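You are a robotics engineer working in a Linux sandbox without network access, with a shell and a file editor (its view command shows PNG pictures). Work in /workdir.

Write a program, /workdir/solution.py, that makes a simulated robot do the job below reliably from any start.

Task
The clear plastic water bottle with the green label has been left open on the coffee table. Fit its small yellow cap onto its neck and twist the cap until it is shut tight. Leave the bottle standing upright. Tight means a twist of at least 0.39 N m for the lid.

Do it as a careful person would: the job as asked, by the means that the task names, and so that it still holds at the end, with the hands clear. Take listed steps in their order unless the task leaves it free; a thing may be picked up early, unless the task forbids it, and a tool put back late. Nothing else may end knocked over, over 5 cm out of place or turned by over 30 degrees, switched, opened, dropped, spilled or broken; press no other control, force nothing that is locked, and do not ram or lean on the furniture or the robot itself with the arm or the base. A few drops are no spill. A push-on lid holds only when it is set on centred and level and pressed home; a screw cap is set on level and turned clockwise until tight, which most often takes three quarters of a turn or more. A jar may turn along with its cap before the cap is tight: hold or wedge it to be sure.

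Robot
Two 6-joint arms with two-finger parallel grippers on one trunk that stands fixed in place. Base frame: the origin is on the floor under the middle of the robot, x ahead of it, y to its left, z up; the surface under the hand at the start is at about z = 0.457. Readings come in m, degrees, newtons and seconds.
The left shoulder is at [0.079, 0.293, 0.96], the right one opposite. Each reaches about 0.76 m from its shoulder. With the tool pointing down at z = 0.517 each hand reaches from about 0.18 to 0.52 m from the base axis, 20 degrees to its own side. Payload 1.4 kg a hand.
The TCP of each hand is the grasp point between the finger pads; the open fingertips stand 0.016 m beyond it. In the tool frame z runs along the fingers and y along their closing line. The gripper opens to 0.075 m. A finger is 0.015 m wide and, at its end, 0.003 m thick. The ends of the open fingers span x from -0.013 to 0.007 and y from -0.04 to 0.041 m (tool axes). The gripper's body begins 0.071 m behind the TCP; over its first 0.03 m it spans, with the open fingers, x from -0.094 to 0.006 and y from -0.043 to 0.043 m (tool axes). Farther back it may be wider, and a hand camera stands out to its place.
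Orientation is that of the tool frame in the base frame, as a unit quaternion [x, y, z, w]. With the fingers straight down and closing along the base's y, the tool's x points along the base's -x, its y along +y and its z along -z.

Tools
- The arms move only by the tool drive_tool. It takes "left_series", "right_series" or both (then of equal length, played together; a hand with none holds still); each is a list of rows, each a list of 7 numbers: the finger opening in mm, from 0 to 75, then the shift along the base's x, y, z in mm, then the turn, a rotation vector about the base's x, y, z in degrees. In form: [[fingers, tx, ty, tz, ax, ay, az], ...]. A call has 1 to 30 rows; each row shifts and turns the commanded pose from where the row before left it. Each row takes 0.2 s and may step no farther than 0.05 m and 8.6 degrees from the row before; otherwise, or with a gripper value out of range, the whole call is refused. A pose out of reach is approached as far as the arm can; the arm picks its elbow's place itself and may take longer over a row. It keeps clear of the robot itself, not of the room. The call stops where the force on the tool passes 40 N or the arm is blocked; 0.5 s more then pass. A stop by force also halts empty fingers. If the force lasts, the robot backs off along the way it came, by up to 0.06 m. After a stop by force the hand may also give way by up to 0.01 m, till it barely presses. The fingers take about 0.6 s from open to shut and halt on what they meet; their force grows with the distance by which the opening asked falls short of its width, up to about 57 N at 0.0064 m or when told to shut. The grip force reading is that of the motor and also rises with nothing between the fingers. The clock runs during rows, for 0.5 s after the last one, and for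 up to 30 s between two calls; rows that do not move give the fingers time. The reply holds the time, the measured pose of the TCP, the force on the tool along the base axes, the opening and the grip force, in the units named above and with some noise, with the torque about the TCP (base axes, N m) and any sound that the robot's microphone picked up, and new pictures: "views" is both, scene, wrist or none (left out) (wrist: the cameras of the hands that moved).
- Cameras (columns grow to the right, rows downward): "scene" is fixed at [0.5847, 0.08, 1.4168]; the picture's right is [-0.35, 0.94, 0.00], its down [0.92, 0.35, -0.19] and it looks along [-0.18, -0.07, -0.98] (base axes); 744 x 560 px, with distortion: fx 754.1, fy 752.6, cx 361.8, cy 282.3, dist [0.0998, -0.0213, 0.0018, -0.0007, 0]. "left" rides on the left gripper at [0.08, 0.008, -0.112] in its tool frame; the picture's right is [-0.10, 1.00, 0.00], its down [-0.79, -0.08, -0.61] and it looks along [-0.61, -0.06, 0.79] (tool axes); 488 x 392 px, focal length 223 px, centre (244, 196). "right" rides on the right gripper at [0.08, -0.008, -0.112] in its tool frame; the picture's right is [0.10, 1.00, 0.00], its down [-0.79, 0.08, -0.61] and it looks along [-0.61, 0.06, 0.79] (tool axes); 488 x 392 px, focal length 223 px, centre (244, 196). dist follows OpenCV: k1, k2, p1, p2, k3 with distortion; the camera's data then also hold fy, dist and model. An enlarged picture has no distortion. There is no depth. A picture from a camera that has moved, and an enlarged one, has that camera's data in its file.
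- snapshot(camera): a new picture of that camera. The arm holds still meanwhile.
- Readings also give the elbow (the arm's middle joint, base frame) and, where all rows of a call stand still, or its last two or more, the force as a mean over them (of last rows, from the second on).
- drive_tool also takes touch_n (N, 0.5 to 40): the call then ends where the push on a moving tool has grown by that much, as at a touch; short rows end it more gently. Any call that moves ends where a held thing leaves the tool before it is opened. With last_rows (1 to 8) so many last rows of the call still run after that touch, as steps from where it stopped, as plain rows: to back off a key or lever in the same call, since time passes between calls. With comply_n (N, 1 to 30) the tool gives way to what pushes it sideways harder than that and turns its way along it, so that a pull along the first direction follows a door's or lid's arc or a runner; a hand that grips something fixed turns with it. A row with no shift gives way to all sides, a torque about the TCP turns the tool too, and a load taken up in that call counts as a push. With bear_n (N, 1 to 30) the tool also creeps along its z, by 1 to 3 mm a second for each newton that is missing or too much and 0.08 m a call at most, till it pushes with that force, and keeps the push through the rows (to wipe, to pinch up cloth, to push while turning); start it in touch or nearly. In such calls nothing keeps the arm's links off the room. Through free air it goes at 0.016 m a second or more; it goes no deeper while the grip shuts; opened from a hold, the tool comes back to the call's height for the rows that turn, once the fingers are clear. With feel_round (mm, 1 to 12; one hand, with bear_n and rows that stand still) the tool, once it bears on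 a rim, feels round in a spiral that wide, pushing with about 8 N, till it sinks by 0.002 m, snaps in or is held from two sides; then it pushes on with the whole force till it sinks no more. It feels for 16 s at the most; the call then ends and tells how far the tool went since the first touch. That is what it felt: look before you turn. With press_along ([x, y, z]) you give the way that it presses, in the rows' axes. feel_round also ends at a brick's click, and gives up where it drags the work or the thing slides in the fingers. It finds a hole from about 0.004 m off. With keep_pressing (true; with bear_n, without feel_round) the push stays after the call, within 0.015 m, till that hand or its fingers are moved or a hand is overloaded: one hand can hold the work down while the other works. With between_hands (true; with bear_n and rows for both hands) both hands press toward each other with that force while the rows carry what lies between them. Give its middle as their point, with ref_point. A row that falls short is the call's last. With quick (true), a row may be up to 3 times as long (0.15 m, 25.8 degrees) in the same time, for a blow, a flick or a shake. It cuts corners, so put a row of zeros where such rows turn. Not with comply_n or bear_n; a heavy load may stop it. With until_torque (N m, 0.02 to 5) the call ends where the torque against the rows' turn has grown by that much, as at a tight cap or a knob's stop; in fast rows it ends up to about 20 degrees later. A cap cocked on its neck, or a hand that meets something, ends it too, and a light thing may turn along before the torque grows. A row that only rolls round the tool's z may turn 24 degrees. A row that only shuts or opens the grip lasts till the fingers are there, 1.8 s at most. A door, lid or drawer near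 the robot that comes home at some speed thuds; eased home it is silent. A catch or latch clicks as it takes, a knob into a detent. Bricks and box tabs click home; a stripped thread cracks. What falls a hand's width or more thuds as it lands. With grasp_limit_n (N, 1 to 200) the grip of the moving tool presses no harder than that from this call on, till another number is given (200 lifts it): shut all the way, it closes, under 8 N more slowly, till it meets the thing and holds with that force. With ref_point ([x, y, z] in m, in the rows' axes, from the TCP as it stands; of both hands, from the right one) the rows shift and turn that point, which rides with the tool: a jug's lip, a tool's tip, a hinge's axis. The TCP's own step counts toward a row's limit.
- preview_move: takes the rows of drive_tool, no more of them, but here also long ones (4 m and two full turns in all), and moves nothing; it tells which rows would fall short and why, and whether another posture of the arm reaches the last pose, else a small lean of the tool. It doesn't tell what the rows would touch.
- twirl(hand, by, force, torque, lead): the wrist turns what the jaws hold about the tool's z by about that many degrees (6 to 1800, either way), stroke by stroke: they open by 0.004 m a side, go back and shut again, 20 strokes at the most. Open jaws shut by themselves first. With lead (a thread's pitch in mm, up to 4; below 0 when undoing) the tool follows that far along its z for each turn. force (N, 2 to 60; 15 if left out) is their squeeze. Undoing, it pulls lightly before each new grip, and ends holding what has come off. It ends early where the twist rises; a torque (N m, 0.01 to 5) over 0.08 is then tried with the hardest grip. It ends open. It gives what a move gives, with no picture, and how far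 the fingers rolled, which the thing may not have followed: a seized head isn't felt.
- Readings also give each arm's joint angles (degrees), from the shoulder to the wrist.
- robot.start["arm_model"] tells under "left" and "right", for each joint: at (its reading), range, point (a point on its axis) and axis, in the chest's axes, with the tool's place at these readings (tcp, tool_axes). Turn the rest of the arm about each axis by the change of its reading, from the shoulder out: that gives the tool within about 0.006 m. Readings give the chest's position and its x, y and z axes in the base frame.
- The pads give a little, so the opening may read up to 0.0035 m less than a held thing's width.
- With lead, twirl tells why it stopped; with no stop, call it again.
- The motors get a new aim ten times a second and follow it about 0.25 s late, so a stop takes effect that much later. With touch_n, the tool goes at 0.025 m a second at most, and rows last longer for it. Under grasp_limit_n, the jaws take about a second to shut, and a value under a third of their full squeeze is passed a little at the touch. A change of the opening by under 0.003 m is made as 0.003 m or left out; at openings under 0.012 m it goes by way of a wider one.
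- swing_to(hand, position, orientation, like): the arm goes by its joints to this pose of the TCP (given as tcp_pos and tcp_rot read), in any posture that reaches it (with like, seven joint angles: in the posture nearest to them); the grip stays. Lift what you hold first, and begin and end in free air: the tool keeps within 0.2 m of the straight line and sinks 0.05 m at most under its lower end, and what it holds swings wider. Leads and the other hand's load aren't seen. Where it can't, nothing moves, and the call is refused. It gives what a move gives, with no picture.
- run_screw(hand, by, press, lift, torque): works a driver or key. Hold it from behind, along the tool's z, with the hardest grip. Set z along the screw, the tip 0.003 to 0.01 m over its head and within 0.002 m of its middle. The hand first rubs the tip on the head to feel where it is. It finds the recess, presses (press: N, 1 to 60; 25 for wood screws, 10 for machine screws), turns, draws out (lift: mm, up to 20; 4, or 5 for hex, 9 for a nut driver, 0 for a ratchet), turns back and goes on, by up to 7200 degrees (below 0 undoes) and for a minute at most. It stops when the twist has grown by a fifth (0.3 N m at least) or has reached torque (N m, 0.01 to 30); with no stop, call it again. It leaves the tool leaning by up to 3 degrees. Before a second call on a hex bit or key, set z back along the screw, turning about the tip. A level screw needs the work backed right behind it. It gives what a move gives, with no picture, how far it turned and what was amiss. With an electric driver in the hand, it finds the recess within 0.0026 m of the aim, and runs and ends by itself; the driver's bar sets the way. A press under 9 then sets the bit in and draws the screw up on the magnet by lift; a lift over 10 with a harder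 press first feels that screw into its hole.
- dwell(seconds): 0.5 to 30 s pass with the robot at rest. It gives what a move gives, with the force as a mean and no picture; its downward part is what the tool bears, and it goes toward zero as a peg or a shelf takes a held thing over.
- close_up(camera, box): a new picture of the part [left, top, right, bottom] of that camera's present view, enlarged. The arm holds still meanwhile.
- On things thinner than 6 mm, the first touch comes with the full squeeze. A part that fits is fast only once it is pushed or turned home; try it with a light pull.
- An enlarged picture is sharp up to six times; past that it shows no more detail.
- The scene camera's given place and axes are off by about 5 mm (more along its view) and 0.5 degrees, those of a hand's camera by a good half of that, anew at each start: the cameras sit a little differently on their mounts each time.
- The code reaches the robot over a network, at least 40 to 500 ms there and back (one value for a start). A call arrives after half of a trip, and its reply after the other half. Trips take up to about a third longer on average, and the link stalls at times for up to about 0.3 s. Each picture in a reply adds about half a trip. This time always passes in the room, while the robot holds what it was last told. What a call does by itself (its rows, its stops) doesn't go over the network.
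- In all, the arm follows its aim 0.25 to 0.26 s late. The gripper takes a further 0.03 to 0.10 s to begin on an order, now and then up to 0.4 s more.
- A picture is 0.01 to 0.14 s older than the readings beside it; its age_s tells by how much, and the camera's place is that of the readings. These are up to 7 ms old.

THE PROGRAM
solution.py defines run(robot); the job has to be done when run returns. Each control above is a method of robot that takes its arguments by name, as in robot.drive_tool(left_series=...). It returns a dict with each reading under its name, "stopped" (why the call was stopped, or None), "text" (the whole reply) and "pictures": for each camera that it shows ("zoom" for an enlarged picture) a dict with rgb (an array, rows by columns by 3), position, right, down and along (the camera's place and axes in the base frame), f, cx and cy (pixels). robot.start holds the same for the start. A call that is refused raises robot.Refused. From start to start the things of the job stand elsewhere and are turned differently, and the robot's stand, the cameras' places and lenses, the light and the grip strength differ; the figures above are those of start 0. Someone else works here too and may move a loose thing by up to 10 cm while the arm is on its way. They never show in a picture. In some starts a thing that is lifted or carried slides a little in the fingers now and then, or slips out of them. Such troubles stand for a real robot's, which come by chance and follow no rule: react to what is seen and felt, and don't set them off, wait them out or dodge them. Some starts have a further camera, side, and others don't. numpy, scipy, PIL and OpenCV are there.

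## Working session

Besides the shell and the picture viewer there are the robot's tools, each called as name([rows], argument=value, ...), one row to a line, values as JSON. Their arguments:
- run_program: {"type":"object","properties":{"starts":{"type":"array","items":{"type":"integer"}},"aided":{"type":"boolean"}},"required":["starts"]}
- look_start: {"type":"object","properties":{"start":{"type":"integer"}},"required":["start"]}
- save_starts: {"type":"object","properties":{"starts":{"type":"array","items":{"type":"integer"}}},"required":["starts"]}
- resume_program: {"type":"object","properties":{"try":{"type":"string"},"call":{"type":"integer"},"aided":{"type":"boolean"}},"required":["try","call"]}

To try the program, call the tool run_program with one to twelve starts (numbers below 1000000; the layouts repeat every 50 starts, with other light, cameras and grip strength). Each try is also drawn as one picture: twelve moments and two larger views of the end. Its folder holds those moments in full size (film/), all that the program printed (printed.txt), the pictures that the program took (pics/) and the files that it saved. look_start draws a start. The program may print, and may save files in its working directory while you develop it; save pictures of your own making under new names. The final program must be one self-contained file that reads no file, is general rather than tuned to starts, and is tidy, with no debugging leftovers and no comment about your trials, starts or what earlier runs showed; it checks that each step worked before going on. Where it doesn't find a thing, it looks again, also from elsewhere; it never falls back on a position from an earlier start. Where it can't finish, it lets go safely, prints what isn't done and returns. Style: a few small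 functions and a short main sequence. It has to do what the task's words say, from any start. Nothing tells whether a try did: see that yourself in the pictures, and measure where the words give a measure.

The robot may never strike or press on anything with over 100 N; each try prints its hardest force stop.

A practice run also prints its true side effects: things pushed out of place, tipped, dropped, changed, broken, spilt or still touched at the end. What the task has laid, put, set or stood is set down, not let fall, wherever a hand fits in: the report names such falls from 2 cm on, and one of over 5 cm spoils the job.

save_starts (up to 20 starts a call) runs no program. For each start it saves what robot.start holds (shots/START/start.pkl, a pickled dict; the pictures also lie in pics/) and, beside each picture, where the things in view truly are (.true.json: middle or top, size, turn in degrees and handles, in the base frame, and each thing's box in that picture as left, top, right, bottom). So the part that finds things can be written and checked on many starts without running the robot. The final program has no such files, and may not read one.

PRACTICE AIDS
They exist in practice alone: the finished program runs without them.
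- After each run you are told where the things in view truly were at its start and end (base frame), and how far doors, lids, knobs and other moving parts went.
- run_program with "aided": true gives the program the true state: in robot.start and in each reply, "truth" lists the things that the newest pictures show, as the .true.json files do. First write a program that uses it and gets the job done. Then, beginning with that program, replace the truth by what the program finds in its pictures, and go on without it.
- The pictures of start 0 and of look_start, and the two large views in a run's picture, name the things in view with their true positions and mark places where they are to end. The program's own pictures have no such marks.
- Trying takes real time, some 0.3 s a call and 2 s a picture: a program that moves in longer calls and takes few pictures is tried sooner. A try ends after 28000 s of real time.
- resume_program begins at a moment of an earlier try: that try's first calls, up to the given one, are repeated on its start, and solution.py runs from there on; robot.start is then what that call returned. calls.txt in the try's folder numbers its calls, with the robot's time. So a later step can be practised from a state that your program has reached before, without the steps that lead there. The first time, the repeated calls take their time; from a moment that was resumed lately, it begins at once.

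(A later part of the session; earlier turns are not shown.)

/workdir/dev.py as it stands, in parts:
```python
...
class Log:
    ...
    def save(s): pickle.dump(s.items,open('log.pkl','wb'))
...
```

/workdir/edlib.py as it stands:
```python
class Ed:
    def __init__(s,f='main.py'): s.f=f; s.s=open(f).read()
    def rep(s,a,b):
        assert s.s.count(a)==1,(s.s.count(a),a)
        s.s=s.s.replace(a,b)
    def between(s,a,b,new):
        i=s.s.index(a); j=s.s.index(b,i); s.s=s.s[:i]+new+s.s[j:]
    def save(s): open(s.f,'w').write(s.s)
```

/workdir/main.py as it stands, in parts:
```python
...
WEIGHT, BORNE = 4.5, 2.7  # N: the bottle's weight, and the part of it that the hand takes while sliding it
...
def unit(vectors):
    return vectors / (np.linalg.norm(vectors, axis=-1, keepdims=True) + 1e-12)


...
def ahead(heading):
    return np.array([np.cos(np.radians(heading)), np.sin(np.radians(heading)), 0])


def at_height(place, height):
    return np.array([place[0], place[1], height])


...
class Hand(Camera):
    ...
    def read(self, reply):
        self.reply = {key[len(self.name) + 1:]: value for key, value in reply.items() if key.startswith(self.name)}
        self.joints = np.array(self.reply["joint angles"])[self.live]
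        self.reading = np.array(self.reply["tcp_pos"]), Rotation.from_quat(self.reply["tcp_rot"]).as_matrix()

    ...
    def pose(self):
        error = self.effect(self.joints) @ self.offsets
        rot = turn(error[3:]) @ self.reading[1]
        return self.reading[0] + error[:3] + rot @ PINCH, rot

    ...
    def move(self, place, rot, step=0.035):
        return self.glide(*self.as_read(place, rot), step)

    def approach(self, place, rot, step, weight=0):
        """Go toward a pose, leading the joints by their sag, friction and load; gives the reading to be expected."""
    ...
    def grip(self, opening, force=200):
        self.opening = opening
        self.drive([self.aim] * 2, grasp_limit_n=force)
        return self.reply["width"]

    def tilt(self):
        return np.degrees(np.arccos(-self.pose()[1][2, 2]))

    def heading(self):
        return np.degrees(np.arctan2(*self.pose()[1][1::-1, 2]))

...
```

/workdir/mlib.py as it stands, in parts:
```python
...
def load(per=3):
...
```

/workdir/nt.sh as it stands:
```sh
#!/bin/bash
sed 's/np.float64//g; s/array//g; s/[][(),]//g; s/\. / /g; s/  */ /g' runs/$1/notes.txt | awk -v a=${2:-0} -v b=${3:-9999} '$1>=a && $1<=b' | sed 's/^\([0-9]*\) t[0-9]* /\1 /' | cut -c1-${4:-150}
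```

```bash
cd /workdir && python3 sm.py 055; for r in 83 50 64; do echo == $r; ./nt.sh 055_start$r 0 200 170 | awk '/CARRY_BOTTLE/{p=1} /PICK_CAP|WITHDRAW/{p=0} p' | grep -v 'fingers\|grain\|choose\|nudge'; done
```

```text
50: [t218 551 132 667 t0 t0 turned 261] SU4 CA11 CARRY PI26 SE38 hT CH58 HO59 MA70 TI71 WF13:.11/.09 WT11:.56/.61 WT2:.54/.60 WI124 CA130 CARRY WI149
64: [t218 463 201 667 t0 t0 turned 263] SU4 CA11 CARRY PI26 SE38 hT CH60 HO61 MA70 TI71 WF13:.07/.06 WT14:.54/.68 WT2:.55/.75 WI127 CA133 CARRY WI152
83: [t222 465 247 667 t0 t0 turned 263] SU3 CA11 CARRY PI26 SE38 hT CH60 HO61 MA70 TI71 WF13:.11/.06 WT12:.62/.73 WT2:.55/.72 WI123 CA129 CARRY WI148
== 83
11 CARRY_BOTTLE | lid 552 -14 463 y-135 t0 bot 472 252 563 y137 t0
16 measure bottle ok 483.1 253.1 657.7 d 0.7 -0.4 0.7 lean 0 -0 q0.86 l0.86 | lid 552 -14 463 y-135 t0 bot 472 252 563 y137 t0
17 settle left 483.6 253.3 683.9 miss 0 0 0 sag 0.1 0.1 -0.1 -0.5 0.1 0.1
19 settle left 483.7 252.6 659.5 miss -2 0 0 sag 0.1 0 -0.1 -0.1 0.1 -0 
20 grip 0 48 left 485.8 252.9 660.1 lag 1.5 0.5 2.9 F -0.5 0.3 1.5 w 0.0255 48.6
21 appr 4.5 485.9 253 673 miss -0.1 -0.1 -0.9 lag -24.1 3.1 -23.7 tilt 46.0 | lid 552 -14 463 y-135 t0 bot 471 252 575 y137 t0
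22 appr 4.5 450.2 98.9 674.5 miss -2.4 1 -2.4 lag -16.3 10.2 -14.6 tilt 46.5 | lid 552 -14 463 y-135 t0 bot 438 101 577 y137 t1
23 appr 4.5 448.5 99.3 661.7 miss -0.7 0.6 -1.6 lag -19.3 11.4 -16.4 tilt 46.1 | lid 552 -14 463 y-135 t0 bot 436 102 564 y137 t1
24 appr 0 448.4 99.7 660.3 miss 0.1 -0.4 -0.2 lag -1.1 1.1 2.4 tilt 46.1 | lid 552 -14 463 y-135 t0 bot 436 102 564 y136 t1
24 carry 447.8 99.9 459.1 | lid 552 -14 463 y-135 t0 bot 436 102 564 y136 t1
25 grip 55 left 448.8 100.2 660.5 lag -0.7 1.6 2.6 F -0.8 -1.0 -1.1 w 0.0546 0.0
129 CARRY_BOTTLE | lid 440 100 667 y-33 t0 bot 440 100 563 y125 t0
133 measure bottle ok 454.1 97.8 665.7 d 5.8 -4 -3.3 lean -0 -0 q0.78 l1.00 | lid 440 100 667 y-33 t0 bot 440 100 563 y125 t0
134 settle left 457.3 96.4 693.9 miss -3 1 -2 sag -0.3 0.2 0.1 -0.8 -0.4 -0.2
135 measure bottle ok 455 97.6 667 d 0.9 -0.1 1.3 lean -0 0 q0.83 l1.00 | lid 440 100 667 y-33 t0 bot 440 100 563 y125 t0
136 settle left 455.9 97 668.2 miss -1 1 0 sag -0.2 0.2 0.2 -1 -0.3 -0.2
137 grip 0 48 left 457.1 96.5 669.1 lag 0.4 -2.1 3.7 F -1.4 0.3 2.9 w 0.0303 46.5
138 appr 4.5 457.2 96.7 680.8 miss -0.2 -0.2 0.3 lag -21.4 10.3 -25.4 tilt 45.5 | lid 439 99 677 y-34 t0 bot 438 100 574 y125 t0
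139 appr 4.5 483.1 248.8 682.8 miss 1.2 0.4 -1.7 lag -23.4 0.4 -21 tilt 45.9 | lid 465 249 680 y-34 t1 bot 465 248 576 y125 t1
140 appr 4.5 483.8 248.8 671.4 miss 0.5 0.4 -2.4 lag -22.8 0.5 -14.6 tilt 45.8 | lid 466 249 669 y-33 t1 bot 466 248 565 y125 t1
141 appr 0 482.4 249.2 668.9 miss 1.3 -0.4 0.2 lag -1.6 -0.6 2.6 tilt 45.6 | lid 466 250 667 y-33 t1 bot 465 248 564 y125 t1
141 carry 484.3 249.2 659.1 | lid 466 250 667 y-33 t1 bot 465 248 564 y125 t1
142 grip 55 left 482.7 248.7 669.4 lag -1.3 -1.1 3.1 F -0.2 0.3 -0.1 w 0.0553 0.1
148 measure bottle ok 478.1 249.2 666.1 d 5.8 -0.6 -2.9 lean 0 -0 q0.84 l1.00 | lid 465 247 667 y-34 t0 bot 465 247 563 y125 t0
== 50
11 CARRY_BOTTLE | lid 587 -49 463 y-135 t0 bot 564 136 563 y72 t0
16 measure bottle ok 563.3 138.5 658.3 d -0.4 -0.4 1.3 lean -0 -0 q0.91 l0.79 | lid 587 -49 463 y-135 t0 bot 564 136 563 y72 t0
17 settle left 562.5 141 681.9 miss 1 -2 2 sag 0.1 0.1 -0.2 -0.1 0.2 0.1
19 settle left 563.1 137.6 658.9 miss 1 1 1 sag 0.1 0.1 -0.2 -0.2 0.2 -0 
20 grip 0 48 left 567.2 136.2 661.7 lag 3.1 0.2 5.4 F -0.1 1.3 1.6 w 0.0257 47.1
21 appr 4.5 565.8 136.2 670.3 miss 1.5 -0 3.5 lag -26.3 8.9 -35.8 tilt 45.8 | lid 587 -49 463 y-135 t0 bot 560 135 570 y72 t1
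22 appr 4.5 461.5 87.1 672.2 miss 0.2 0.8 1.5 lag -22.2 12.9 -28.5 tilt 45.9 | lid 587 -49 463 y-135 t0 bot 459 88 572 y72 t1
23 appr 4.5 463 86.2 662.7 miss -1.3 1.7 -0.9 lag -20.2 9.7 -18.3 tilt 46.4 | lid 587 -49 463 y-135 t0 bot 460 86 564 y72 t1
24 appr 0 463.2 86.1 661.5 miss -0.2 0.1 0.3 lag 1.5 -0.5 4.2 tilt 46.4 | lid 587 -49 463 y-135 t0 bot 461 86 564 y72 t1
24 carry 461.6 87.9 460 | lid 587 -49 463 y-135 t0 bot 461 86 564 y72 t1
25 grip 55 left 462.8 86 660.8 lag 1.1 -0.6 3.5 F -1.8 1.3 3.3 w 0.0548 0.0
130 CARRY_BOTTLE | lid 463 86 667 y-20 t0 bot 463 86 563 y70 t0
134 measure bottle ok 465.3 90.2 664.8 d 5.5 -4.5 -4.2 lean -0 -0 q0.79 l1.00 | lid 463 86 667 y-20 t0 bot 463 86 563 y70 t0
135 settle left 466.6 89.4 690.6 miss -1 1 0 sag -0.1 0 -0.3 -0.1 0.2 -0.1
136 measure bottle ok 464.3 90 666.7 d -1 -0.2 1.9 lean -0 -0 q0.80 l0.99 | lid 463 86 667 y-20 t0 bot 463 86 563 y70 t0
137 settle left 465.8 89.3 667.5 miss -1 1 0 sag -0.1 0 -0 -0.4 -0.1 -0.3
138 grip 0 48 left 466.9 89.2 667.6 lag -0.2 -0.9 2.3 F -1.5 1.0 2.7 w 0.0305 45.3
139 appr 4.5 466.8 88.7 677.4 miss 0.1 0.6 2.2 lag -23.4 11.1 -29.8 tilt 45.6 | lid 462 86 675 y-20 t0 bot 462 86 571 y70 t0
140 appr 4.5 557.1 138.8 682.8 miss -2.4 1.7 -3.2 lag -22.5 4.8 -21 tilt 46.3 | lid 552 131 682 y-20 t1 bot 553 130 578 y70 t1
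141 appr 4.5 556.4 138.7 670.7 miss -1.7 1.7 -3.1 lag -25.1 4.9 -22.3 tilt 46.1 | lid 551 132 669 y-20 t1 bot 552 131 566 y70 t1
142 appr 0 554.5 138.4 667.4 miss 1.9 0.3 0.2 lag -4 -0.7 2.6 tilt 45.8 | lid 550 132 667 y-20 t1 bot 551 132 564 y70 t0
142 carry 554.7 140.4 657.9 | lid 550 132 667 y-20 t1 bot 551 132 564 y70 t0
143 grip 55 left 557.5 137.1 669.8 lag -1.2 -2 4.9 F -3.1 0.8 2.9 w 0.0555 0.0
149 measure bottle ok 553.8 139 665.5 d 5.4 -2.7 -3.5 lean -0 -0 q0.79 l1.00 | lid 551 132 667 y-20 t0 bot 551 132 563 y70 t0
== 64
11 CARRY_BOTTLE | lid 516 21 463 y-135 t0 bot 470 207 563 y-21 t0
16 measure bottle ok 481.3 191.6 656.2 d 2.1 -0.1 -0.8 lean -0 -0 q0.90 l0.88 | lid 516 21 463 y-135 t0 bot 470 207 563 y-21 t0
17 settle left 481.8 191.4 681.8 miss 0 0 0 sag -0 0 -0.1 -0.5 -0.1 0 
19 settle left 482.3 192.3 658.1 miss -1 0 0 sag -0 0 -0.1 -0.2 -0.1 -0 
20 grip 0 48 left 483.4 192.4 657.9 lag -0.3 0 1.9 F -1.7 1.6 2.6 w 0.0258 43.7
21 appr 4.5 485.3 192.2 670.2 miss -1.9 0.2 -0.2 lag -22 6.4 -24.8 tilt 45.7 | lid 516 21 463 y-135 t0 bot 471 206 574 y-21 t0
22 appr 4.5 451.9 96.3 674 miss -3.8 2.2 -4.1 lag -20.3 12.4 -22.1 tilt 46.4 | lid 516 21 463 y-135 t0 bot 439 113 578 y-21 t1
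23 appr 4.5 450.4 97.3 660.3 miss -2.3 1.2 -2.3 lag -18.7 10.8 -16.1 tilt 45.7 | lid 516 21 463 y-135 t0 bot 437 114 565 y-21 t0
24 appr 0 449.3 97.3 658.2 miss 1.2 0 -0.3 lag -2.1 1.7 2.6 tilt 45.5 | lid 516 21 463 y-135 t0 bot 436 114 564 y-21 t0
24 carry 448.1 98.5 458.2 | lid 516 21 463 y-135 t0 bot 436 114 564 y-21 t0
25 grip 55 left 449.4 97.3 658.5 lag -2 1.7 2.9 F 0.3 0.6 0.4 w 0.0546 0.1
133 CARRY_BOTTLE | lid 437 115 667 y-28 t0 bot 437 115 563 y-23 t0
137 measure bottle ok 450.8 97 665.9 d 6.8 -3.7 -3.1 lean -0 -0 q0.85 l1.00 | lid 437 115 667 y-28 t0 bot 437 115 563 y-23 t0
138 settle left 452 96.2 692.9 miss -1 1 -1 sag -0 0.2 -0.1 -0.7 -0.1 0.2
139 measure bottle ok 451.1 96.7 667 d 0.3 -0.3 1.1 lean -0 -0 q0.90 l1.00 | lid 437 115 667 y-28 t0 bot 437 115 563 y-23 t0
140 settle left 451.9 96.3 668.6 miss -1 0 -1 sag -0 0.3 -0.1 -0.7 -0 0.2
141 grip 0 48 left 453.8 95.9 669.2 lag 0.6 -0.1 3.5 F -0.8 0.9 3.3 w 0.0302 44.3
142 appr 4.5 454.4 95.2 681.2 miss -0.6 0.7 0 lag -20.5 11.8 -24.6 tilt 45.6 | lid 436 114 677 y-28 t0 bot 436 114 574 y-23 t0
143 appr 4.5 478.6 186.2 681.1 miss 1.6 0.4 0.1 lag -24.6 5.6 -23.9 tilt 45.5 | lid 461 202 678 y-28 t1 bot 460 201 574 y-23 t1
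144 appr 4.5 481.7 185.2 670.8 miss -1.4 1.4 -1.6 lag -21.7 4.9 -16.4 tilt 45.7 | lid 464 202 668 y-28 t0 bot 464 201 564 y-23 t0
145 appr 0 480.4 184.7 668.9 miss 1.3 0.5 0.4 lag -1.8 1.2 2.6 tilt 45.4 | lid 464 202 667 y-28 t0 bot 463 202 564 y-23 t0
145 carry 480.3 186.6 659.2 | lid 464 202 667 y-28 t0 bot 463 202 564 y-23 t0
146 grip 55 left 481.8 184.3 669.6 lag -0.5 0.8 3.3 F -0.9 -0.2 1.5 w 0.0554 0.1
152 measure bottle ok 478.4 185.6 664.6 d 8.8 -2.4 -4.4 lean -0 -0 q0.82 l1.00 | lid 463 201 667 y-28 t0 bot 463 201 563 y-23 t0
```

```bash
cd /workdir && ./nt.sh 055_start83 58 125 200 | grep -v 'fingers\|grain\|choose\|nudge'
```

```text
58 rel 0.6 0.0 15.3 L 0.2 -6.8 T 0.0 0.0 14.0 t7/0 N 0.2 -0.4 0.4 lag 3.9 ld 1.1 0.7 1.1 q 87 80
58 happ 15.4
58 hook True -0.2 0.2 0 
59 grip 55 right 449 109.6 675.3 lag -0.8 -0.2 3.4 F -2.2 -1.9 2.8 w 0.0549 0.0
60 CHECK_SEAT | lid 436 104 670 y-119 t0 bot 436 104 563 y137 t0
61 rel 0.6 0.0 13.6 L 0.4 -0.2 T 0.0 0.0 13.0 t0/0 N 0.5 -0.9 0.5 lag -5.8 ld 1.0 0.6 1.3 q 85 82
61 happ 13.8
61 HOLD_BOTTLE | lid 436 104 670 y-119 t0 bot 436 104 563 y137 t0
64 settle right 449.9 9.4 562.9 miss 1 0 2 sag -0.1 0.1 -0.2 0.2 -0.3 -0.3
66 measure bottle ok 446.9 113.7 674.6 d -1.4 7.4 5.6 lean -0 0 q0.89 l0.97 | lid 436 104 670 y-119 t0 bot 436 104 563 y137 t0
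67 settle right 447.8 59 564.8 miss 1 1 0 sag 0 0.1 -0.2 0.3 0.1 -0.2
68 settle right 449.1 90.1 565.8 miss -1 0 -1 sag 0.1 0.1 -0 -0 0.4 -0.1
69 settle right 447.4 118.7 565.4 miss 0 -1 0 sag 0 0.1 -0 0.1 0.3 -0.2
70 grip 0 36 right 445.5 119.4 563.6 lag 1.8 1.9 5.5 F -2.4 -2.0 4.2 w 0.0617 35.6
70 MAKE_ROOM | lid 437 104 670 y-119 t0 bot 436 104 564 y137 t0
71 TIGHTEN | lid 437 104 670 y-119 t0 bot 436 104 564 y137 t0
74 measure bottle ok 446.1 105.6 665.6 d 0.9 0.8 -3.4 lean 0 0 q0.80 l1.00 | lid 437 104 670 y-119 t0 bot 436 104 564 y137 t0
75 settle left 443.5 105.8 695.4 miss 2 -1 0 sag 0.1 0.2 -0.3 -0 0 0 
76 measure bottle ok 445.8 105.8 668.1 d 0.6 1.4 -0.9 lean 0 0 q0.74 l0.97 | lid 437 104 670 y-119 t0 bot 436 104 564 y137 t0
77 settle left 446.6 106.3 669.6 miss -1 0 0 sag 0.2 0.1 0 -0.4 0 0 
78 grip 0 48 left 445.9 105.9 669.6 lag -0.9 -0.3 4.7 F -4.9 1.8 2.3 w 0.0304 42.5
91 wring False idle 0.12 0.12 0.06 0.14 0.12 0.09 0.13 0.13 0.12 0.13 0.12 0.12 0.11 0.06 w0.0304 | lid 437 105 668 y94 t0 bot 437 105 564 y136 t0
92 grip 55 left 445 104.7 668.2 lag -0.9 -1.1 -1.3 F 0.1 0.3 -0.4 w 0.0554 0.2
96 settle left 445 104.9 694.8 miss 2 -4 1 1 1 -1 sag -0 -0 0.1 -0.4 0.1 0.1
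97 measure bottle ok 446.2 106.9 666.7 d 0.4 1.1 -1.5 lean 0 -0 q0.74 l0.97 | lid 437 105 668 y94 t0 bot 437 105 564 y137 t0
98 settle left 446.8 106.9 668.3 miss -1 0 -1 sag -0.1 -0.1 0.4 -0.7 0.1 0 
99 grip 0 48 left 446.4 107.6 668.6 lag -1.2 -0.9 4.7 F 0.6 -1.4 1.0 w 0.0304 47.6
111 wring True idle 0.12 0.10 0.15 0.09 0.12 0.12 0.15 0.08 0.13 0.23 0.49 0.62 0.73 w0.0304 | lid 439 105 667 y-21 t0 bot 438 105 564 y136 t0
112 grip 55 left 447.8 106.3 667.4 lag 1.4 -1.2 -1.1 F 2.6 -1.5 -1.8 w 0.0546 0.1
115 settle left 444.9 110.1 693 miss 1 -3 0 sag -0.1 -0 0.2 -0.7 0 -0.2
116 measure bottle ok 447.9 108.6 665.4 d 1.7 1.7 -1.2 lean 0 -0 q0.74 l0.98 | lid 438 105 667 y-20 t0 bot 438 105 564 y136 t0
118 settle left 449.7 108.3 665.6 miss -2 1 0 -2 0 1 sag -0.2 -0.3 0.7 -0.7 -0 -0.1
119 grip 0 48 left 448.3 109.2 665.8 lag -3 -0.3 -3.6 F 2.9 -1.2 -0.6 w 0.0303 42.8
121 wring True idle 0.12 0.55 0.72 w0.0303 | lid 440 105 667 y-23 t0 bot 440 105 564 y136 t0
122 grip 55 left 448.7 109.5 665.3 lag 0.4 0.2 -0.5 F 0.6 -1.0 -0.3 w 0.0553 0.1
123 WITHDRAW | lid 440 105 667 y-23 t0 bot 440 105 564 y136 t0
```

```bash
cd /workdir && ./nt.sh 055_start83 123 131 200; python3 - <<'E'
import pickle,numpy as np
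L=pickle.load(open('runs/055_start83/log.pkl','rb'))
for i in range(121,132):
    n,kw,o=L[i]
    tr={t['name']:t for t in o.get('truth') or []}
    b=tr.get('water bottle')
    print(i,n,[k for k in kw],np.round(o.get('right_tcp_pos',[0]),4),o.get('right_width'),o.get('right_ft_force'),b and (b['centre'],b['yaw'],b['tilt']))
E
```

```text
123 nudge 0 0 30 left 449.6 109.2 692.1 lag 1.2 -0 -3.7 F 1.4 -0.3 -1.0 w 0.0553 0.2
123 WITHDRAW | lid 440 105 667 y-23 t0 bot 440 105 564 y136 t0
124 nudge 0 0 54.9 left 444.5 111.5 743.7 lag -3.9 2.2 -7 F 0.3 0.4 -2.5 w 0.0553 0.1
126 grip 75 right 448.9 120.3 563.8 lag 5 2.8 5.6 F -1.1 0.1 1.3 w 0.0746 0.1
128 nudge 0 0 189.4 right 449.4 19.5 747.2 lag 0 -0.4 -5.4 F 1.2 1.5 -3.3 w 0.0746 0.1
129 CARRY_BOTTLE | lid 440 100 667 y-33 t0 bot 440 100 563 y125 t0
130 choose left 0.0 -26.074
121 drive_tool ['left_series'] [0.4433 0.1114 0.561 ] 0.0615 [-1.8, -1.4, 3.0] ([0.44, 0.105, 0.564], 136.0, 0)
122 drive_tool ['left_series', 'grasp_limit_n'] [0.4432 0.1114 0.561 ] 0.0615 [-0.4, -1.2, 2.2] ([0.44, 0.105, 0.564], 136.0, 0)
123 drive_tool ['left_series'] [0.4431 0.1114 0.561 ] 0.0615 [-1.4, -1.1, 3.3] ([0.44, 0.105, 0.564], 136.0, 0)
124 drive_tool ['left_series'] [0.4431 0.1114 0.561 ] 0.0615 [-0.3, -1.6, 1.2] ([0.44, 0.105, 0.564], 136.0, 0)
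125 drive_tool ['left_series'] [0.443  0.1114 0.561 ] 0.0615 [-0.6, -1.0, 2.0] ([0.44, 0.105, 0.563], 136.0, 0)
126 drive_tool ['right_series', 'grasp_limit_n'] [0.4428 0.1115 0.561 ] 0.0746 [-1.1, 0.1, 1.3] ([0.44, 0.105, 0.563], 136.0, 0)
127 drive_tool ['right_series'] [0.4389 0.0114 0.5556] 0.0746 [3.3, 3.1, -7.6] ([0.44, 0.1, 0.563], 125.0, 0)
128 drive_tool ['right_series'] [0.4433 0.0107 0.745 ] 0.0746 [1.2, 1.5, -3.3] ([0.44, 0.1, 0.563], 125.0, 0)
129 drive_tool ['right_series'] [ 0.3171 -0.3257  0.8569] 0.0746 [-0.7, 1.3, -2.4] ([0.44, 0.1, 0.563], 125.0, 0)
130 preview_move ['left_series'] [0] None None ([0.44, 0.1, 0.563], 125.0, 0)
131 drive_tool ['left_series'] [ 0.3174 -0.3258  0.8571] 0.0746 [0.5, 0.2, -2.2] ([0.44, 0.1, 0.563], 125.0, 0)
```

```bash
cd /workdir && cat > rt.py <<'E'
import pickle,numpy as np,glob,sys
for d in sorted(sum([glob.glob(f'runs/{r}_start*') for r in sys.argv[1:]],[])):
    try: L=pickle.load(open(d+'/log.pkl','rb'))
    except Exception: continue
    N=open(d+'/notes.txt').read().split('\n')
    w=[int(l.split()[0]) for l in N if 'WITHDRAW' in l]
    g=[int(l.split()[0]) for l in N if 'grip (75,) right' in l and w and int(l.split()[0])>w[0]]
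    r=[int(l.split()[0]) for l in N if 'nudge' in l and 'right' in l and g and int(l.split()[0])>g[0]]
    if not r: continue
    def bot(i):
        while i>0:
            t={t['name']:t for t in L[i][2].get('truth') or []}.get('water bottle')
            if t: return t
            i-=1
    a,b=bot(g[0]),bot(r[0]+1)
    print(d[5:],np.round(1000*(np.array(b['centre'])-a['centre'])[:2]).astype(int),int((b['yaw']-a['yaw']+180)%360-180),end=' | ')
E
python3 rt.py 044 045 049 050 054 055
```

```text
044_start401 [ 0 -2] -5 | 044_start402 [-1 -2] -6 | 044_start404 [0 0] 0 | 044_start405 [-1 -1] -3 | 044_start407 [ 0 -1] -1 | 044_start409 [0 0] -1 | 044_start410 [0 0] 0 | 044_start411 [0 0] 0 | 044_start412 [ 0 -2] -4 | 044_start413 [ 2 -5] -13 | 044_start415 [0 0] 0 | 044_start416 [0 0] 0 | 045_start409 [0 0] -1 | 045_start417 [0 0] -1 | 045_start418 [1 0] -1 | 045_start419 [0 0] 0 | 045_start421 [ 1 -5] -14 | 045_start422 [ 0 -2] -4 | 045_start423 [0 0] 0 | 045_start424 [0 0] 0 | 045_start426 [0 0] 0 | 045_start427 [0 0] 0 | 045_start428 [  11 -113] -7 | 045_start429 [ 1 -4] -12 | 049_start428 [0 0] 0 | 050_start450 [ 0 -2] -5 | 050_start453 [0 0] 0 | 050_start454 [0 0] 0 | 050_start455 [-1 -1] -4 | 050_start460 [ 0 -1] -1 | 050_start464 [ 0 -1] -1 | 050_start477 [ 0 -1] -3 | 050_start478 [0 0] 0 | 050_start503 [0 0] 0 | 050_start528 [0 0] 0 | 054_start33 [ 0 -2] -5 | 055_start50 [ 0 -1] -1 | 055_start64 [ 0 -1] -2 | 055_start83 [ 0 -5] -11 | 
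```

```bash
cd /workdir && cat > ed9.py <<'E'
from edlib import Ed
e=Ed()
e.rep('''            place, rot = hand.pose()
            if hand is not self.carrier and hand.opening == 0:
                hand.grip(75 if rot[2, 2] > -0.4 else 55)
            if rot[2, 2] > -0.4:
                hand.move(place - 0.1 * unit(at_height(rot[:, 2], 0)), rot, step=0.015)
''','''            (place, rot), at_waist = hand.pose(), hand.tilt() > 66
            if hand is not self.carrier and hand.opening == 0:
                hand.grip(75 if at_waist else 55)
            for back in (0.005, 0.03, 0.1) * int(at_waist):
                hand.approach(place - back * ahead(hand.heading()), rot, 0.015)
''')
e.rep("hand.heading(), WEIGHT, 0.012)","hand.heading(), WEIGHT, 0.01)")
e.save()
E
python3 ed9.py && python3 - <<'E'
from edlib import Ed
e=Ed('/workdir/main.py')
e.rep('''            (place, rot), at_waist = hand.pose(), hand.tilt() > 66
            if hand is not self.carrier and hand.opening == 0:
                hand.grip(75 if at_waist else 55)
            for back in (0.005, 0.03, 0.1) * int(at_waist):
                hand.approach(place - back * ahead(hand.heading()), rot, 0.015)
''','''            (place, rot), way, at_waist = hand.pose(), ahead(hand.heading()), hand.tilt() > 66
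            if hand is not self.carrier and hand.opening == 0:
                hand.grip(75 if at_waist else 55)
            if at_waist:
                for back in 0.005, 0.03, 0.1:
                    hand.approach(place - back * way, rot, 0.015)
''')
e.save()
E
awk 'length>120' main.py; cat main.py dev.py > solution.py && python3 -c "import solution"
```

```text
(no output)
```

run_program(starts=[83,38,35,421], aided=true)

```text
start 83: the program ran to its end; ended at 225 s after 154 calls; force stops 0; side effects: none; picture: runs/056_start83/film.png
truly, at the start (base frame, m): water bottle middle [0.472, 0.252, 0.563], turned 137.0 degrees; cologne pump middle [0.416, 0.333, 0.621], slid to -0.0 (shut 0.0, open 0.014); lemon cologne bottle middle [0.424, 0.325, 0.526], turned -135.0 degrees; backgammon checker middle [0.188, 0.369, 0.469], turned -135.0 degrees; backgammon checker middle [0.163, 0.344, 0.469], turned -135.0 degrees; die middle [0.237, 0.52, 0.471], turned -80.0 degrees; turkish delight middle [0.533, 0.477, 0.478], turned -135.0 degrees; turkish delight middle [0.554, 0.455, 0.478], turned -119.0 degrees; turkish delight middle [0.576, 0.434, 0.478], turned -103.0 degrees
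truly, at the end (base frame, m): water bottle middle [0.469, 0.25, 0.563], turned 136.0 degrees; lid middle [0.469, 0.25, 0.667], turned -23.0 degrees; cologne pump middle [0.416, 0.333, 0.621], slid to -0.0 (shut 0.0, open 0.014); lemon cologne bottle middle [0.424, 0.325, 0.526], turned -135.0 degrees; backgammon checker middle [0.188, 0.369, 0.469], turned -135.0 degrees; backgammon checker middle [0.163, 0.344, 0.469], turned -135.0 degrees; die middle [0.237, 0.52, 0.471], turned -80.0 degrees
truly, parts that move: cologne pump slides from 0 (shut) to 14 (open) mm: -0 at the start, -0 to -0 on the way, -0 at the end; television remote channel three key slides from 0 (shut) to 3 (open) mm: -0 at the start, -0 to -0 on the way, -0 at the end; television remote channel four key slides from 0 (shut) to 3 (open) mm: -0 at the start, -0 to -0 on the way, -0 at the end; television remote channel one key slides from 0 (shut) to 3 (open) mm: -0 at the start, -0 to -0 on the way, -0 at the end; television remote softer key slides from 0 (shut) to 3 (open) mm: -0 at the start, -0 to -0 on the way, -0 at the end; television remote channel two key slides from 0 (shut) to 3 (open) mm: -0 at the start, -0 to -0 on the way, -0 at the end; television remote last channel key slides from 0 (shut) to 3 (open) mm: -0 at the start, -0 to -0 on the way, -0 at the end; television remote next channel key slides from 0 (shut) to 3 (open) mm: -0 at the start, -0 to -0 on the way, -0 at the end

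start 38: the program ran to its end; ended at 247 s after 146 calls; force stops 0; side effects: none; picture: runs/056_start38/film.png
truly, at the start (base frame, m): water bottle middle [0.391, 0.25, 0.563], turned -33.0 degrees; cologne pump middle [0.345, 0.333, 0.621], slid to -0.0 (shut 0.0, open 0.014); lemon cologne bottle middle [0.354, 0.325, 0.526], turned -135.0 degrees; turkish delight middle [0.484, 0.455, 0.478], turned -119.0 degrees; turkish delight middle [0.505, 0.434, 0.478], turned -103.0 degrees; turkish delight middle [0.462, 0.477, 0.478], turned -135.0 degrees; turkish delight middle [0.506, 0.478, 0.478], turned -111.0 degrees; meze plate middle [0.495, 0.467, 0.47], turned -135.0 degrees; turkish delight middle [0.528, 0.457, 0.478], turned -96.0 degrees; turkish delight middle [0.485, 0.499, 0.478], turned -127.0 degrees; television remote channel three key middle [0.553, 0.202, 0.477], slid to -0.0 (shut 0.0, open 0.003); television remote channel one key middle [0.57, 0.219, 0.477], slid to -0.0 (shut 0.0, open 0.003); television remote softer key middle [0.591, 0.24, 0.477], slid to -0.0 (shut 0.0, open 0.003); backgammon checker middle [0.118, 0.369, 0.469], turned -135.0 degrees; television remote channel four key middle [0.57, 0.185, 0.477], slid to -0.0 (shut 0.0, open 0.003); television remote channel two key middle [0.587, 0.202, 0.477], slid to -0.0 (shut 0.0, open 0.003)
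truly, at the end (base frame, m): water bottle middle [0.395, 0.251, 0.563], turned -38.0 degrees; lid middle [0.395, 0.251, 0.667], turned -15.0 degrees; cologne pump middle [0.345, 0.333, 0.621], slid to -0.0 (shut 0.0, open 0.014); lemon cologne bottle middle [0.354, 0.325, 0.526], turned -135.0 degrees; turkish delight middle [0.462, 0.477, 0.478], turned -135.0 degrees; turkish delight middle [0.484, 0.455, 0.478], turned -119.0 degrees; turkish delight middle [0.505, 0.434, 0.478], turned -103.0 degrees; turkish delight middle [0.485, 0.499, 0.478], turned -127.0 degrees; turkish delight middle [0.506, 0.478, 0.478], turned -111.0 degrees; meze plate middle [0.495, 0.467, 0.47], turned -135.0 degrees; turkish delight middle [0.528, 0.457, 0.478], turned -96.0 degrees; backgammon checker middle [0.118, 0.369, 0.469], turned -135.0 degrees
truly, parts that move: cologne pump slides from 0 (shut) to 14 (open) mm: -0 at the start, -0 to -0 on the way, -0 at the end; television remote channel three key slides from 0 (shut) to 3 (open) mm: -0 at the start, -0 to -0 on the way, -0 at the end; television remote channel one key slides from 0 (shut) to 3 (open) mm: -0 at the start, -0 to -0 on the way, -0 at the end; television remote softer key slides from 0 (shut) to 3 (open) mm: -0 at the start, -0 to -0 on the way, -0 at the end; television remote channel four key slides from 0 (shut) to 3 (open) mm: -0 at the start, -0 to -0 on the way, -0 at the end; television remote channel two key slides from 0 (shut) to 3 (open) mm: -0 at the start, -0 to -0 on the way, -0 at the end; air conditioner remote power key slides from 0 (shut) to 3 (open) mm: -0 at the start, -0 to -0 on the way, -0 at the end; television remote last channel key slides from 0 (shut) to 3 (open) mm: -0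 at the start, -0 to -0 on the way, -0 at the end

start 35: the program ran to its end; ended at 190 s after 125 calls; force stops 0; side effects: none; picture: runs/056_start35/film.png
truly, at the start (base frame, m): water bottle middle [0.477, 0.077, 0.563], turned 83.0 degrees; cologne pump middle [0.381, 0.298, 0.621], slid to -0.0 (shut 0.0, open 0.014); lemon cologne bottle middle [0.389, 0.29, 0.526], turned -135.0 degrees; lid middle [0.516, -0.049, 0.463], turned -135.0 degrees; television remote channel three key middle [0.588, 0.167, 0.477], slid to -0.0 (shut 0.0, open 0.003); television remote channel one key middle [0.605, 0.184, 0.477], slid to -0.0 (shut 0.0, open 0.003); television remote channel four key middle [0.605, 0.15, 0.477], slid to -0.0 (shut 0.0, open 0.003); television remote softer key middle [0.626, 0.205, 0.477], slid to -0.0 (shut 0.0, open 0.003); turkish delight middle [0.54, 0.399, 0.478], turned -103.0 degrees; television remote channel two key middle [0.622, 0.167, 0.477], slid to -0.0 (shut 0.0, open 0.003); turkish delight middle [0.519, 0.42, 0.478], turned -119.0 degrees
truly, at the end (base frame, m): water bottle middle [0.479, 0.079, 0.563], turned 73.0 degrees; cologne pump middle [0.381, 0.298, 0.621], slid to -0.0 (shut 0.0, open 0.014); lid middle [0.479, 0.079, 0.667], turned -39.0 degrees; lemon cologne bottle middle [0.389, 0.29, 0.526], turned -135.0 degrees; backgammon checker middle [0.153, 0.334, 0.469], turned -135.0 degrees; turkish delight middle [0.498, 0.441, 0.478], turned -135.0 degrees; turkish delight middle [0.519, 0.42, 0.478], turned -119.0 degrees; die middle [0.202, 0.484, 0.471], turned -80.0 degrees; backgammon checker middle [0.128, 0.309, 0.469], turned -135.0 degrees; turkish delight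 middle [0.54, 0.399, 0.478], turned -103.0 degrees; turkish delight middle [0.52, 0.464, 0.478], turned -127.0 degrees; turkish delight middle [0.541, 0.443, 0.478], turned -111.0 degrees
truly, parts that move: cologne pump slides from 0 (shut) to 14 (open) mm: -0 at the start, -0 to -0 on the way, -0 at the end; television remote channel three key slides from 0 (shut) to 3 (open) mm: -0 at the start, -0 to -0 on the way, -0 at the end; television remote channel one key slides from 0 (shut) to 3 (open) mm: -0 at the start, -0 to -0 on the way, -0 at the end; television remote channel four key slides from 0 (shut) to 3 (open) mm: -0 at the start, -0 to -0 on the way, -0 at the end; television remote softer key slides from 0 (shut) to 3 (open) mm: -0 at the start, -0 to -0 on the way, -0 at the end; television remote channel two key slides from 0 (shut) to 3 (open) mm: -0 at the start, -0 to -0 on the way, -0 at the end; air conditioner remote power key slides from 0 (shut) to 3 (open) mm: -0 at the start, -0 to -0 on the way, -0 at the end; television remote last channel key slides from 0 (shut) to 3 (open) mm: -0 at the start, -0 to -0 on the way, -0 at the end

start 421: the program ran to its end; ended at 204 s after 123 calls; force stops 0; side effects: none; picture: runs/056_start421/film.png
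truly, at the start (base frame, m): water bottle middle [0.45, 0.091, 0.563], turned 72.0 degrees; cologne pump middle [0.381, 0.298, 0.621], slid to -0.0 (shut 0.0, open 0.014); lemon cologne bottle middle [0.389, 0.29, 0.526], turned -135.0 degrees; lid middle [0.516, -0.049, 0.463], turned -135.0 degrees
truly, at the end (base frame, m): water bottle middle [0.451, 0.092, 0.563], turned 72.0 degrees; cologne pump middle [0.381, 0.298, 0.621], slid to -0.0 (shut 0.0, open 0.014); lid middle [0.451, 0.092, 0.667], turned -21.0 degrees; lemon cologne bottle middle [0.389, 0.29, 0.526], turned -135.0 degrees; backgammon checker middle [0.153, 0.334, 0.469], turned -135.0 degrees; turkish delight middle [0.498, 0.441, 0.478], turned -135.0 degrees; turkish delight middle [0.519, 0.42, 0.478], turned -119.0 degrees; turkish delight middle [0.54, 0.399, 0.478], turned -103.0 degrees; backgammon checker middle [0.128, 0.309, 0.469], turned -135.0 degrees; die middle [0.202, 0.484, 0.471], turned -80.0 degrees
truly, parts that move: cologne pump slides from 0 (shut) to 14 (open) mm: -0 at the start, -0 to -0 on the way, -0 at the end; television remote channel three key slides from 0 (shut) to 3 (open) mm: -0 at the start, -0 to -0 on the way, -0 at the end; television remote channel four key slides from 0 (shut) to 3 (open) mm: -0 at the start, -0 to -0 on the way, -0 at the end; television remote channel one key slides from 0 (shut) to 3 (open) mm: -0 at the start, -0 to -0 on the way, -0 at the end; television remote channel two key slides from 0 (shut) to 3 (open) mm: -0 at the start, -0 to -0 on the way, -0 at the end; television remote softer key slides from 0 (shut) to 3 (open) mm: -0 at the start, -0 to -0 on the way, -0 at the end; air conditioner remote power key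 slides from 0 (shut) to 3 (open) mm: -0 at the start, -0 to -0 on the way, -0 at the end; television remote last channel key slides from 0 (shut) to 3 (open) mm: -0 at the start, -0 to -0 on the way, -0 at the end
```

```bash
cd /workdir && cp main.py main_v14.py; python3 sm.py 056; python3 rt.py 056; echo; ./nt.sh 056_start35 44 125 200 | grep -v 'fingers\|grain\|choose\|nudge'
```

```text
35: [t190 479 79 667 t0 t0 turned 267] SU4 PI11 SE21 hT CH43 HO44 MA53 TI54 WF13:.10/.10 WT12:.63/.68 WT5:.65/.77 WI111 WI123
38: [t246 395 251 667 t0 t0 turned 261] SU3 PI10 SE20 hT CH52 HO53 c(6.7 88.7 82 0.6) MA76 TI77 WF13:.05/.16 WT13:.56/.61 WT2:.51/.65 WI130 WI144
83: [t225 469 250 667 t0 t0 turned 264] SU3 CA11 CARRY PI26 SE38 hT CH60 HO61 MA71 TI72 WF13:.11/.06 WT12:.62/.76 WT2:.56/.67 WI125 CA133 CARRY WI152
421: [t203 451 92 667 t0 t0 turned 261] SU4 PI11 SE21 hT CH43 HO44 MA53 TI54 WF13:.09/.01 WT13:.51/.66 WT2:.60/.69 WI109 WI121
056_start35 [0 0] -1 | 056_start38 [ 1 -1] -4 | 056_start421 [0 0] 0 | 056_start83 [ 0 -1] -1 | 
44 rel 0.2 0.0 13.8 L -0.0 -0.4 T 0.0 0.0 13.0 t0/0 N -0.3 0.1 0.6 lag -6.8 ld 1.5 -0.2 -0.1 q 87 86
44 happ 13.9
44 HOLD_BOTTLE | lid 477 76 670 y-122 t0 bot 477 76 563 y83 t0
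47 settle right 478.9 -17.6 564.1 miss 0 0 1 sag -0.1 0.2 -0.3 -0.2 -0.4 0.1
49 measure bottle ok 480.1 86.4 672.1 d -0.6 6.3 3.1 lean -0 0 q0.86 l0.93 | lid 477 76 670 y-122 t0 bot 477 76 563 y83 t0
50 settle right 476.4 32.7 564.4 miss 1 0 1 sag -0.1 0.3 -0.3 -0.6 -0.2 0.2
51 settle right 479 62 564.8 miss 0 0 0 sag -0.1 0.2 -0.3 -0.3 -0.1 -0 
52 settle right 481.1 90.2 564.8 miss -1 0 0 sag -0.1 0.1 -0.2 0 -0.1 -0.2
53 grip 0 36 right 480.6 90.8 564 lag 2.6 1.3 4.9 F -0.8 -0.4 2.9 w 0.0631 31.7
53 MAKE_ROOM | lid 479 77 670 y-122 t1 bot 478 77 564 y83 t1
54 TIGHTEN | lid 479 77 670 y-122 t1 bot 478 77 564 y83 t1
57 measure bottle ok 487.3 77.1 665.4 d 0.6 0.1 -3.6 lean 0 0 q0.84 l1.00 | lid 479 77 670 y-122 t1 bot 478 77 564 y83 t1
58 settle left 486 76.2 695.4 miss 0 0 0 sag -0 0.1 -0.1 0 -0.2 0 
59 measure bottle ok 487.4 76.2 666.9 d 1.4 0.3 -2.1 lean 0 0 q0.90 l1.00 | lid 479 77 670 y-122 t1 bot 478 77 564 y83 t1
60 settle left 486.6 76.1 668.2 miss 1 0 0 sag -0 0.1 -0.1 -0.2 -0 0 
61 grip 0 48 left 486.6 75.7 668.2 lag -0.7 -0.5 5.1 F -2.6 1.1 1.3 w 0.0303 52.9
74 wring False idle 0.10 0.08 0.10 0.08 0.11 0.12 0.11 0.09 0.11 0.10 0.12 0.10 0.10 0.10 w0.0303 | lid 479 78 668 y91 t0 bot 478 78 564 y83 t0
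75 grip 55 left 486.1 75.5 666.8 lag -0.4 -0.1 -0.5 F -3.2 1.8 0.2 w 0.0554 0.1
79 settle left 486.4 75.9 693.6 miss 2 -4 2 1 0 -1 sag 0.1 -0.1 -0 -0.4 0 -0.1
80 measure bottle ok 486.4 77.4 665.7 d -1 1.2 -1.3 lean 0 -0 q0.94 l1.00 | lid 479 78 668 y91 t0 bot 478 77 564 y83 t0
82 settle left 486 76.9 665.8 miss -2 1 -4 0 0 1 sag 0.1 0.3 -0.4 -0 0 -0.1
83 grip 0 48 left 485.7 76.8 665.7 lag 1.1 -1.1 5 F -4.0 1.6 1.4 w 0.0304 52.8
95 wring True idle 0.10 0.09 0.08 0.03 0.11 0.08 0.07 0.07 0.06 0.19 0.51 0.63 0.68 w0.0304 | lid 480 79 667 y-25 t0 bot 479 79 564 y82 t0
96 grip 55 left 487 77.8 664.7 lag 1.4 0.9 -0.2 F -2.2 0.8 0.5 w 0.0544 0.0
101 settle left 486 76.6 691.6 miss 4 -3 2 -3 2 -3 0 1 0 sag 0.1 0.7 -0.9 0.3 0.1 -0.1
102 measure bottle ok 488.7 79.9 664.1 d 2.3 2.5 -1.6 lean 0 -0 q0.85 l1.00 | lid 480 78 667 y-25 t0 bot 480 78 564 y82 t0
103 settle left 489.6 78.8 664.7 miss -1 1 0 sag -0.1 0.8 -1 0.5 -0.1 -0.2
104 grip 0 48 left 489.2 79.9 664 lag -0.7 -1.5 5.9 F -5.0 1.7 3.3 w 0.0301 52.5
109 wring True idle 0.10 0.47 0.65 0.45 0.65 0.77 w0.0301 | lid 481 80 667 y-39 t1 bot 480 80 564 y73 t1
110 grip 55 left 489 81.6 664.3 lag -0.1 1.8 1.1 F 1.6 -1.4 -0.2 w 0.0552 0.1
111 WITHDRAW | lid 480 80 667 y-38 t0 bot 480 80 564 y73 t0
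114 grip 75 right 481.3 91.5 561.9 lag 3.1 1.9 3 F 0.0 0.8 -1.8 w 0.0745 0.1
123 measure bottle ok 487.4 83.3 663.1 d 8.2 7.7 -5.9 lean 0 -0 q0.92 l1.00 | lid 479 79 667 y-39 t0 bot 479 79 563 y73 t0
123 WITHDRAW | lid 479 79 667 y-39 t0 bot 479 79 563 y73 t0
125 END | lid 479 79 667 y-39 t0 bot 479 79 563 y73 t0
```

```bash
cd /workdir && cat > gf.py <<'E'
import glob,re,sys
rows=[]
for d in sorted(glob.glob('runs/0[3-9]*_start*')):
    try: N=open(d+'/notes.txt').read().split('\n')
    except Exception: continue
    t=[i for i,l in enumerate(N) if ' TIGHTEN' in l]
    if not t: continue
    g=[l for l in N[:t[0]] if re.search(r'grip \(0, \d+\) right',l)]
    w=[l for l in N[t[0]:] if 'wring' in l]
    if not g or not w or 'bot' not in w[-1]: continue
    y=lambda l:int(re.findall(r' y(-?\d+)',l)[-1])
    m=re.search(r'grip \(0, (\d+)\).* w ([\d.]+) ([\d.]+)',g[-1])
    rows.append((float(m[2]),float(m[3]),int(m[1]),(y(w[-1])-y(N[t[0]])+180)%360-180,d[5:]))
rows.sort(reverse=True)
print(len(rows))
for r in rows[:14]+rows[-4:]: print(r)
print(sorted(rows,key=lambda r:r[3])[:8])
E
python3 gf.py; grep -n "clasp_bottle\|grip(0, " main_v1.py main_v3.py main_v6.py | head
```

```text
87
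(0.0638, 35.4, 36, -1, '044_start405')
(0.0638, 32.0, 36, 0, '037_start175')
(0.0638, 31.5, 36, -1, '050_start453')
(0.0637, 31.5, 36, -1, '041_start303')
(0.0637, 28.9, 36, -7, '035_start113')
(0.0636, 34.7, 36, 0, '043_start200')
(0.0636, 34.4, 36, -1, '044_start407')
(0.0636, 34.2, 36, -1, '043_start164')
(0.0636, 33.8, 36, -1, '043_start264')
(0.0636, 33.8, 36, -2, '044_start404')
(0.0636, 33.4, 36, -2, '044_start401')
(0.0636, 32.3, 36, -2, '056_start38')
(0.0635, 35.4, 36, -1, '043_start206')
(0.0635, 35.0, 36, -1, '033_start105')
(0.0616, 34.1, 36, -1, '045_start428')
(0.0616, 33.7, 36, -3, '050_start477')
(0.0616, 33.4, 36, -3, '045_start427')
(0.0616, 31.4, 36, 0, '045_start422')
[(0.0631, 31.7, 36, -10, '056_start35'), (0.063, 31.7, 36, -8, '045_start423'), (0.0637, 28.9, 36, -7, '035_start113'), (0.0626, 31.6, 36, -6, '041_start158'), (0.0634, 29.4, 36, -5, '036_start113'), (0.063, 34.8, 36, -5, '044_start412'), (0.0625, 32.6, 36, -5, '037_start69'), (0.0625, 32.8, 36, -4, '045_start418')]
main_v1.py:464:    hand.grip(0, force)
main_v1.py:606:        if not 0.052 < hand.grip(0, 28) < 0.068:
main_v3.py:489:    hand.grip(0, force)
main_v3.py:669:        if not 0.052 < hand.grip(0, 28) < 0.068:
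main_v6.py:536:    hand.grip(0, force)
main_v6.py:623:def clasp_bottle(hand):
main_v6.py:624:    if not 0.05 < hand.grip(0, 36) < 0.068:
main_v6.py:639:    clasp_bottle(hand)
main_v6.py:756:        clasp_bottle(hand)
```

```bash
cd /workdir && grep wring runs/035_start113/notes.txt | cut -c1-220; sed -i 's/hand.grip(0, 36) < 0.068/hand.grip(0, 44) < 0.068/' main.py && sed 's/hand.grip(0, 44) < 0.068/hand.grip(0, 200) < 0.068/' main.py | cat - dev.py > solution.py && grep -n "< 0.068" solution.py main.py
```

```text
80 t105   wring False idle 0.10 0.06 0.06 0.14 0.04 0.14 0.13 0.13 0.10 0.09 0.12 0.11 0.09 0.07 w0.0305 | lid [397 129 669] y44 t1 bot [396 130 564] y-152 t1
101 t137   wring True idle 0.09 0.09 0.05 0.09 0.05 0.09 0.12 0.07 0.11 0.16 0.43 0.53 0.58 0.67 w0.0305 | lid [397 133 667] y-76 t1 bot [397 132 564] y-156 t1
114 t158   wring True idle 0.09 0.57 0.69 w0.0302 | lid [396 132 667] y-78 t0 bot [397 131 564] y-157 t0
solution.py:706:    if not 0.05 < hand.grip(0, 200) < 0.068:
main.py:706:    if not 0.05 < hand.grip(0, 44) < 0.068:
```

run_program(starts=[82], aided=true)

```text
start 82: the program ran to its end; ended at 225 s after 133 calls; force stops 0; side effects: none; picture: runs/057_start82/film.png
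truly, at the start (base frame, m): water bottle middle [0.298, 0.117, 0.563], turned -144.0 degrees; cologne pump middle [0.345, 0.333, 0.621], slid to -0.0 (shut 0.0, open 0.014); lemon cologne bottle middle [0.353, 0.325, 0.526], turned -135.0 degrees; television remote channel three key middle [0.553, 0.202, 0.477], slid to -0.0 (shut 0.0, open 0.003); television remote channel one key middle [0.57, 0.219, 0.477], slid to -0.0 (shut 0.0, open 0.003); television remote channel four key middle [0.57, 0.185, 0.477], slid to -0.0 (shut 0.0, open 0.003); television remote channel two key middle [0.587, 0.202, 0.477], slid to -0.0 (shut 0.0, open 0.003); television remote softer key middle [0.591, 0.241, 0.477], slid to -0.0 (shut 0.0, open 0.003); television remote last channel key middle [0.608, 0.224, 0.477], slid to -0.0 (shut 0.0, open 0.003); television remote louder key middle [0.614, 0.263, 0.477], slid to -0.0 (shut 0.0, open 0.003); turkish delight middle [0.505, 0.434, 0.478], turned -103.0 degrees; television remote middle [0.608, 0.241, 0.466], turned -45.0 degrees; turkish delight middle [0.484, 0.455, 0.478], turned -119.0 degrees; television remote next channel key middle [0.631, 0.246, 0.477], slid to -0.0 (shut 0.0, open 0.003); turkish delight middle [0.462, 0.477, 0.478], turned -135.0 degrees; television remote mute key middle [0.637, 0.27, 0.477], slid to -0.0 (shut 0.0, open 0.003)
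truly, at the end (base frame, m): water bottle middle [0.322, 0.119, 0.563], turned -145.0 degrees; cologne pump middle [0.345, 0.333, 0.621], slid to -0.0 (shut 0.0, open 0.014); lid middle [0.322, 0.119, 0.667], turned -1.0 degrees; lemon cologne bottle middle [0.353, 0.325, 0.526], turned -135.0 degrees; turkish delight middle [0.462, 0.477, 0.478], turned -135.0 degrees; turkish delight middle [0.484, 0.455, 0.478], turned -119.0 degrees; turkish delight middle [0.505, 0.434, 0.478], turned -103.0 degrees; turkish delight middle [0.485, 0.499, 0.478], turned -127.0 degrees; turkish delight middle [0.506, 0.478, 0.478], turned -111.0 degrees; meze plate middle [0.495, 0.467, 0.47], turned -135.0 degrees; turkish delight middle [0.528, 0.457, 0.478], turned -96.0 degrees; backgammon checker middle [0.117, 0.369, 0.469], turned -135.0 degrees
truly, parts that move: cologne pump slides from 0 (shut) to 14 (open) mm: -0 at the start, -0 to -0 on the way, -0 at the end; television remote channel three key slides from 0 (shut) to 3 (open) mm: -0 at the start, -0 to -0 on the way, -0 at the end; television remote channel one key slides from 0 (shut) to 3 (open) mm: -0 at the start, -0 to -0 on the way, -0 at the end; television remote channel four key slides from 0 (shut) to 3 (open) mm: -0 at the start, -0 to -0 on the way, -0 at the end; television remote channel two key slides from 0 (shut) to 3 (open) mm: -0 at the start, -0 to -0 on the way, -0 at the end; television remote softer key slides from 0 (shut) to 3 (open) mm: -0 at the start, -0 to -0 on the way, -0 at the end; television remote last channel key slides from 0 (shut) to 3 (open) mm: -0 at the start, -0 to -0 on the way, -0 at the end; television remote louder key slides from 0 (shut) to 3 (open) mm: -0 at the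 start, -0 to -0 on the way, -0 at the end
```

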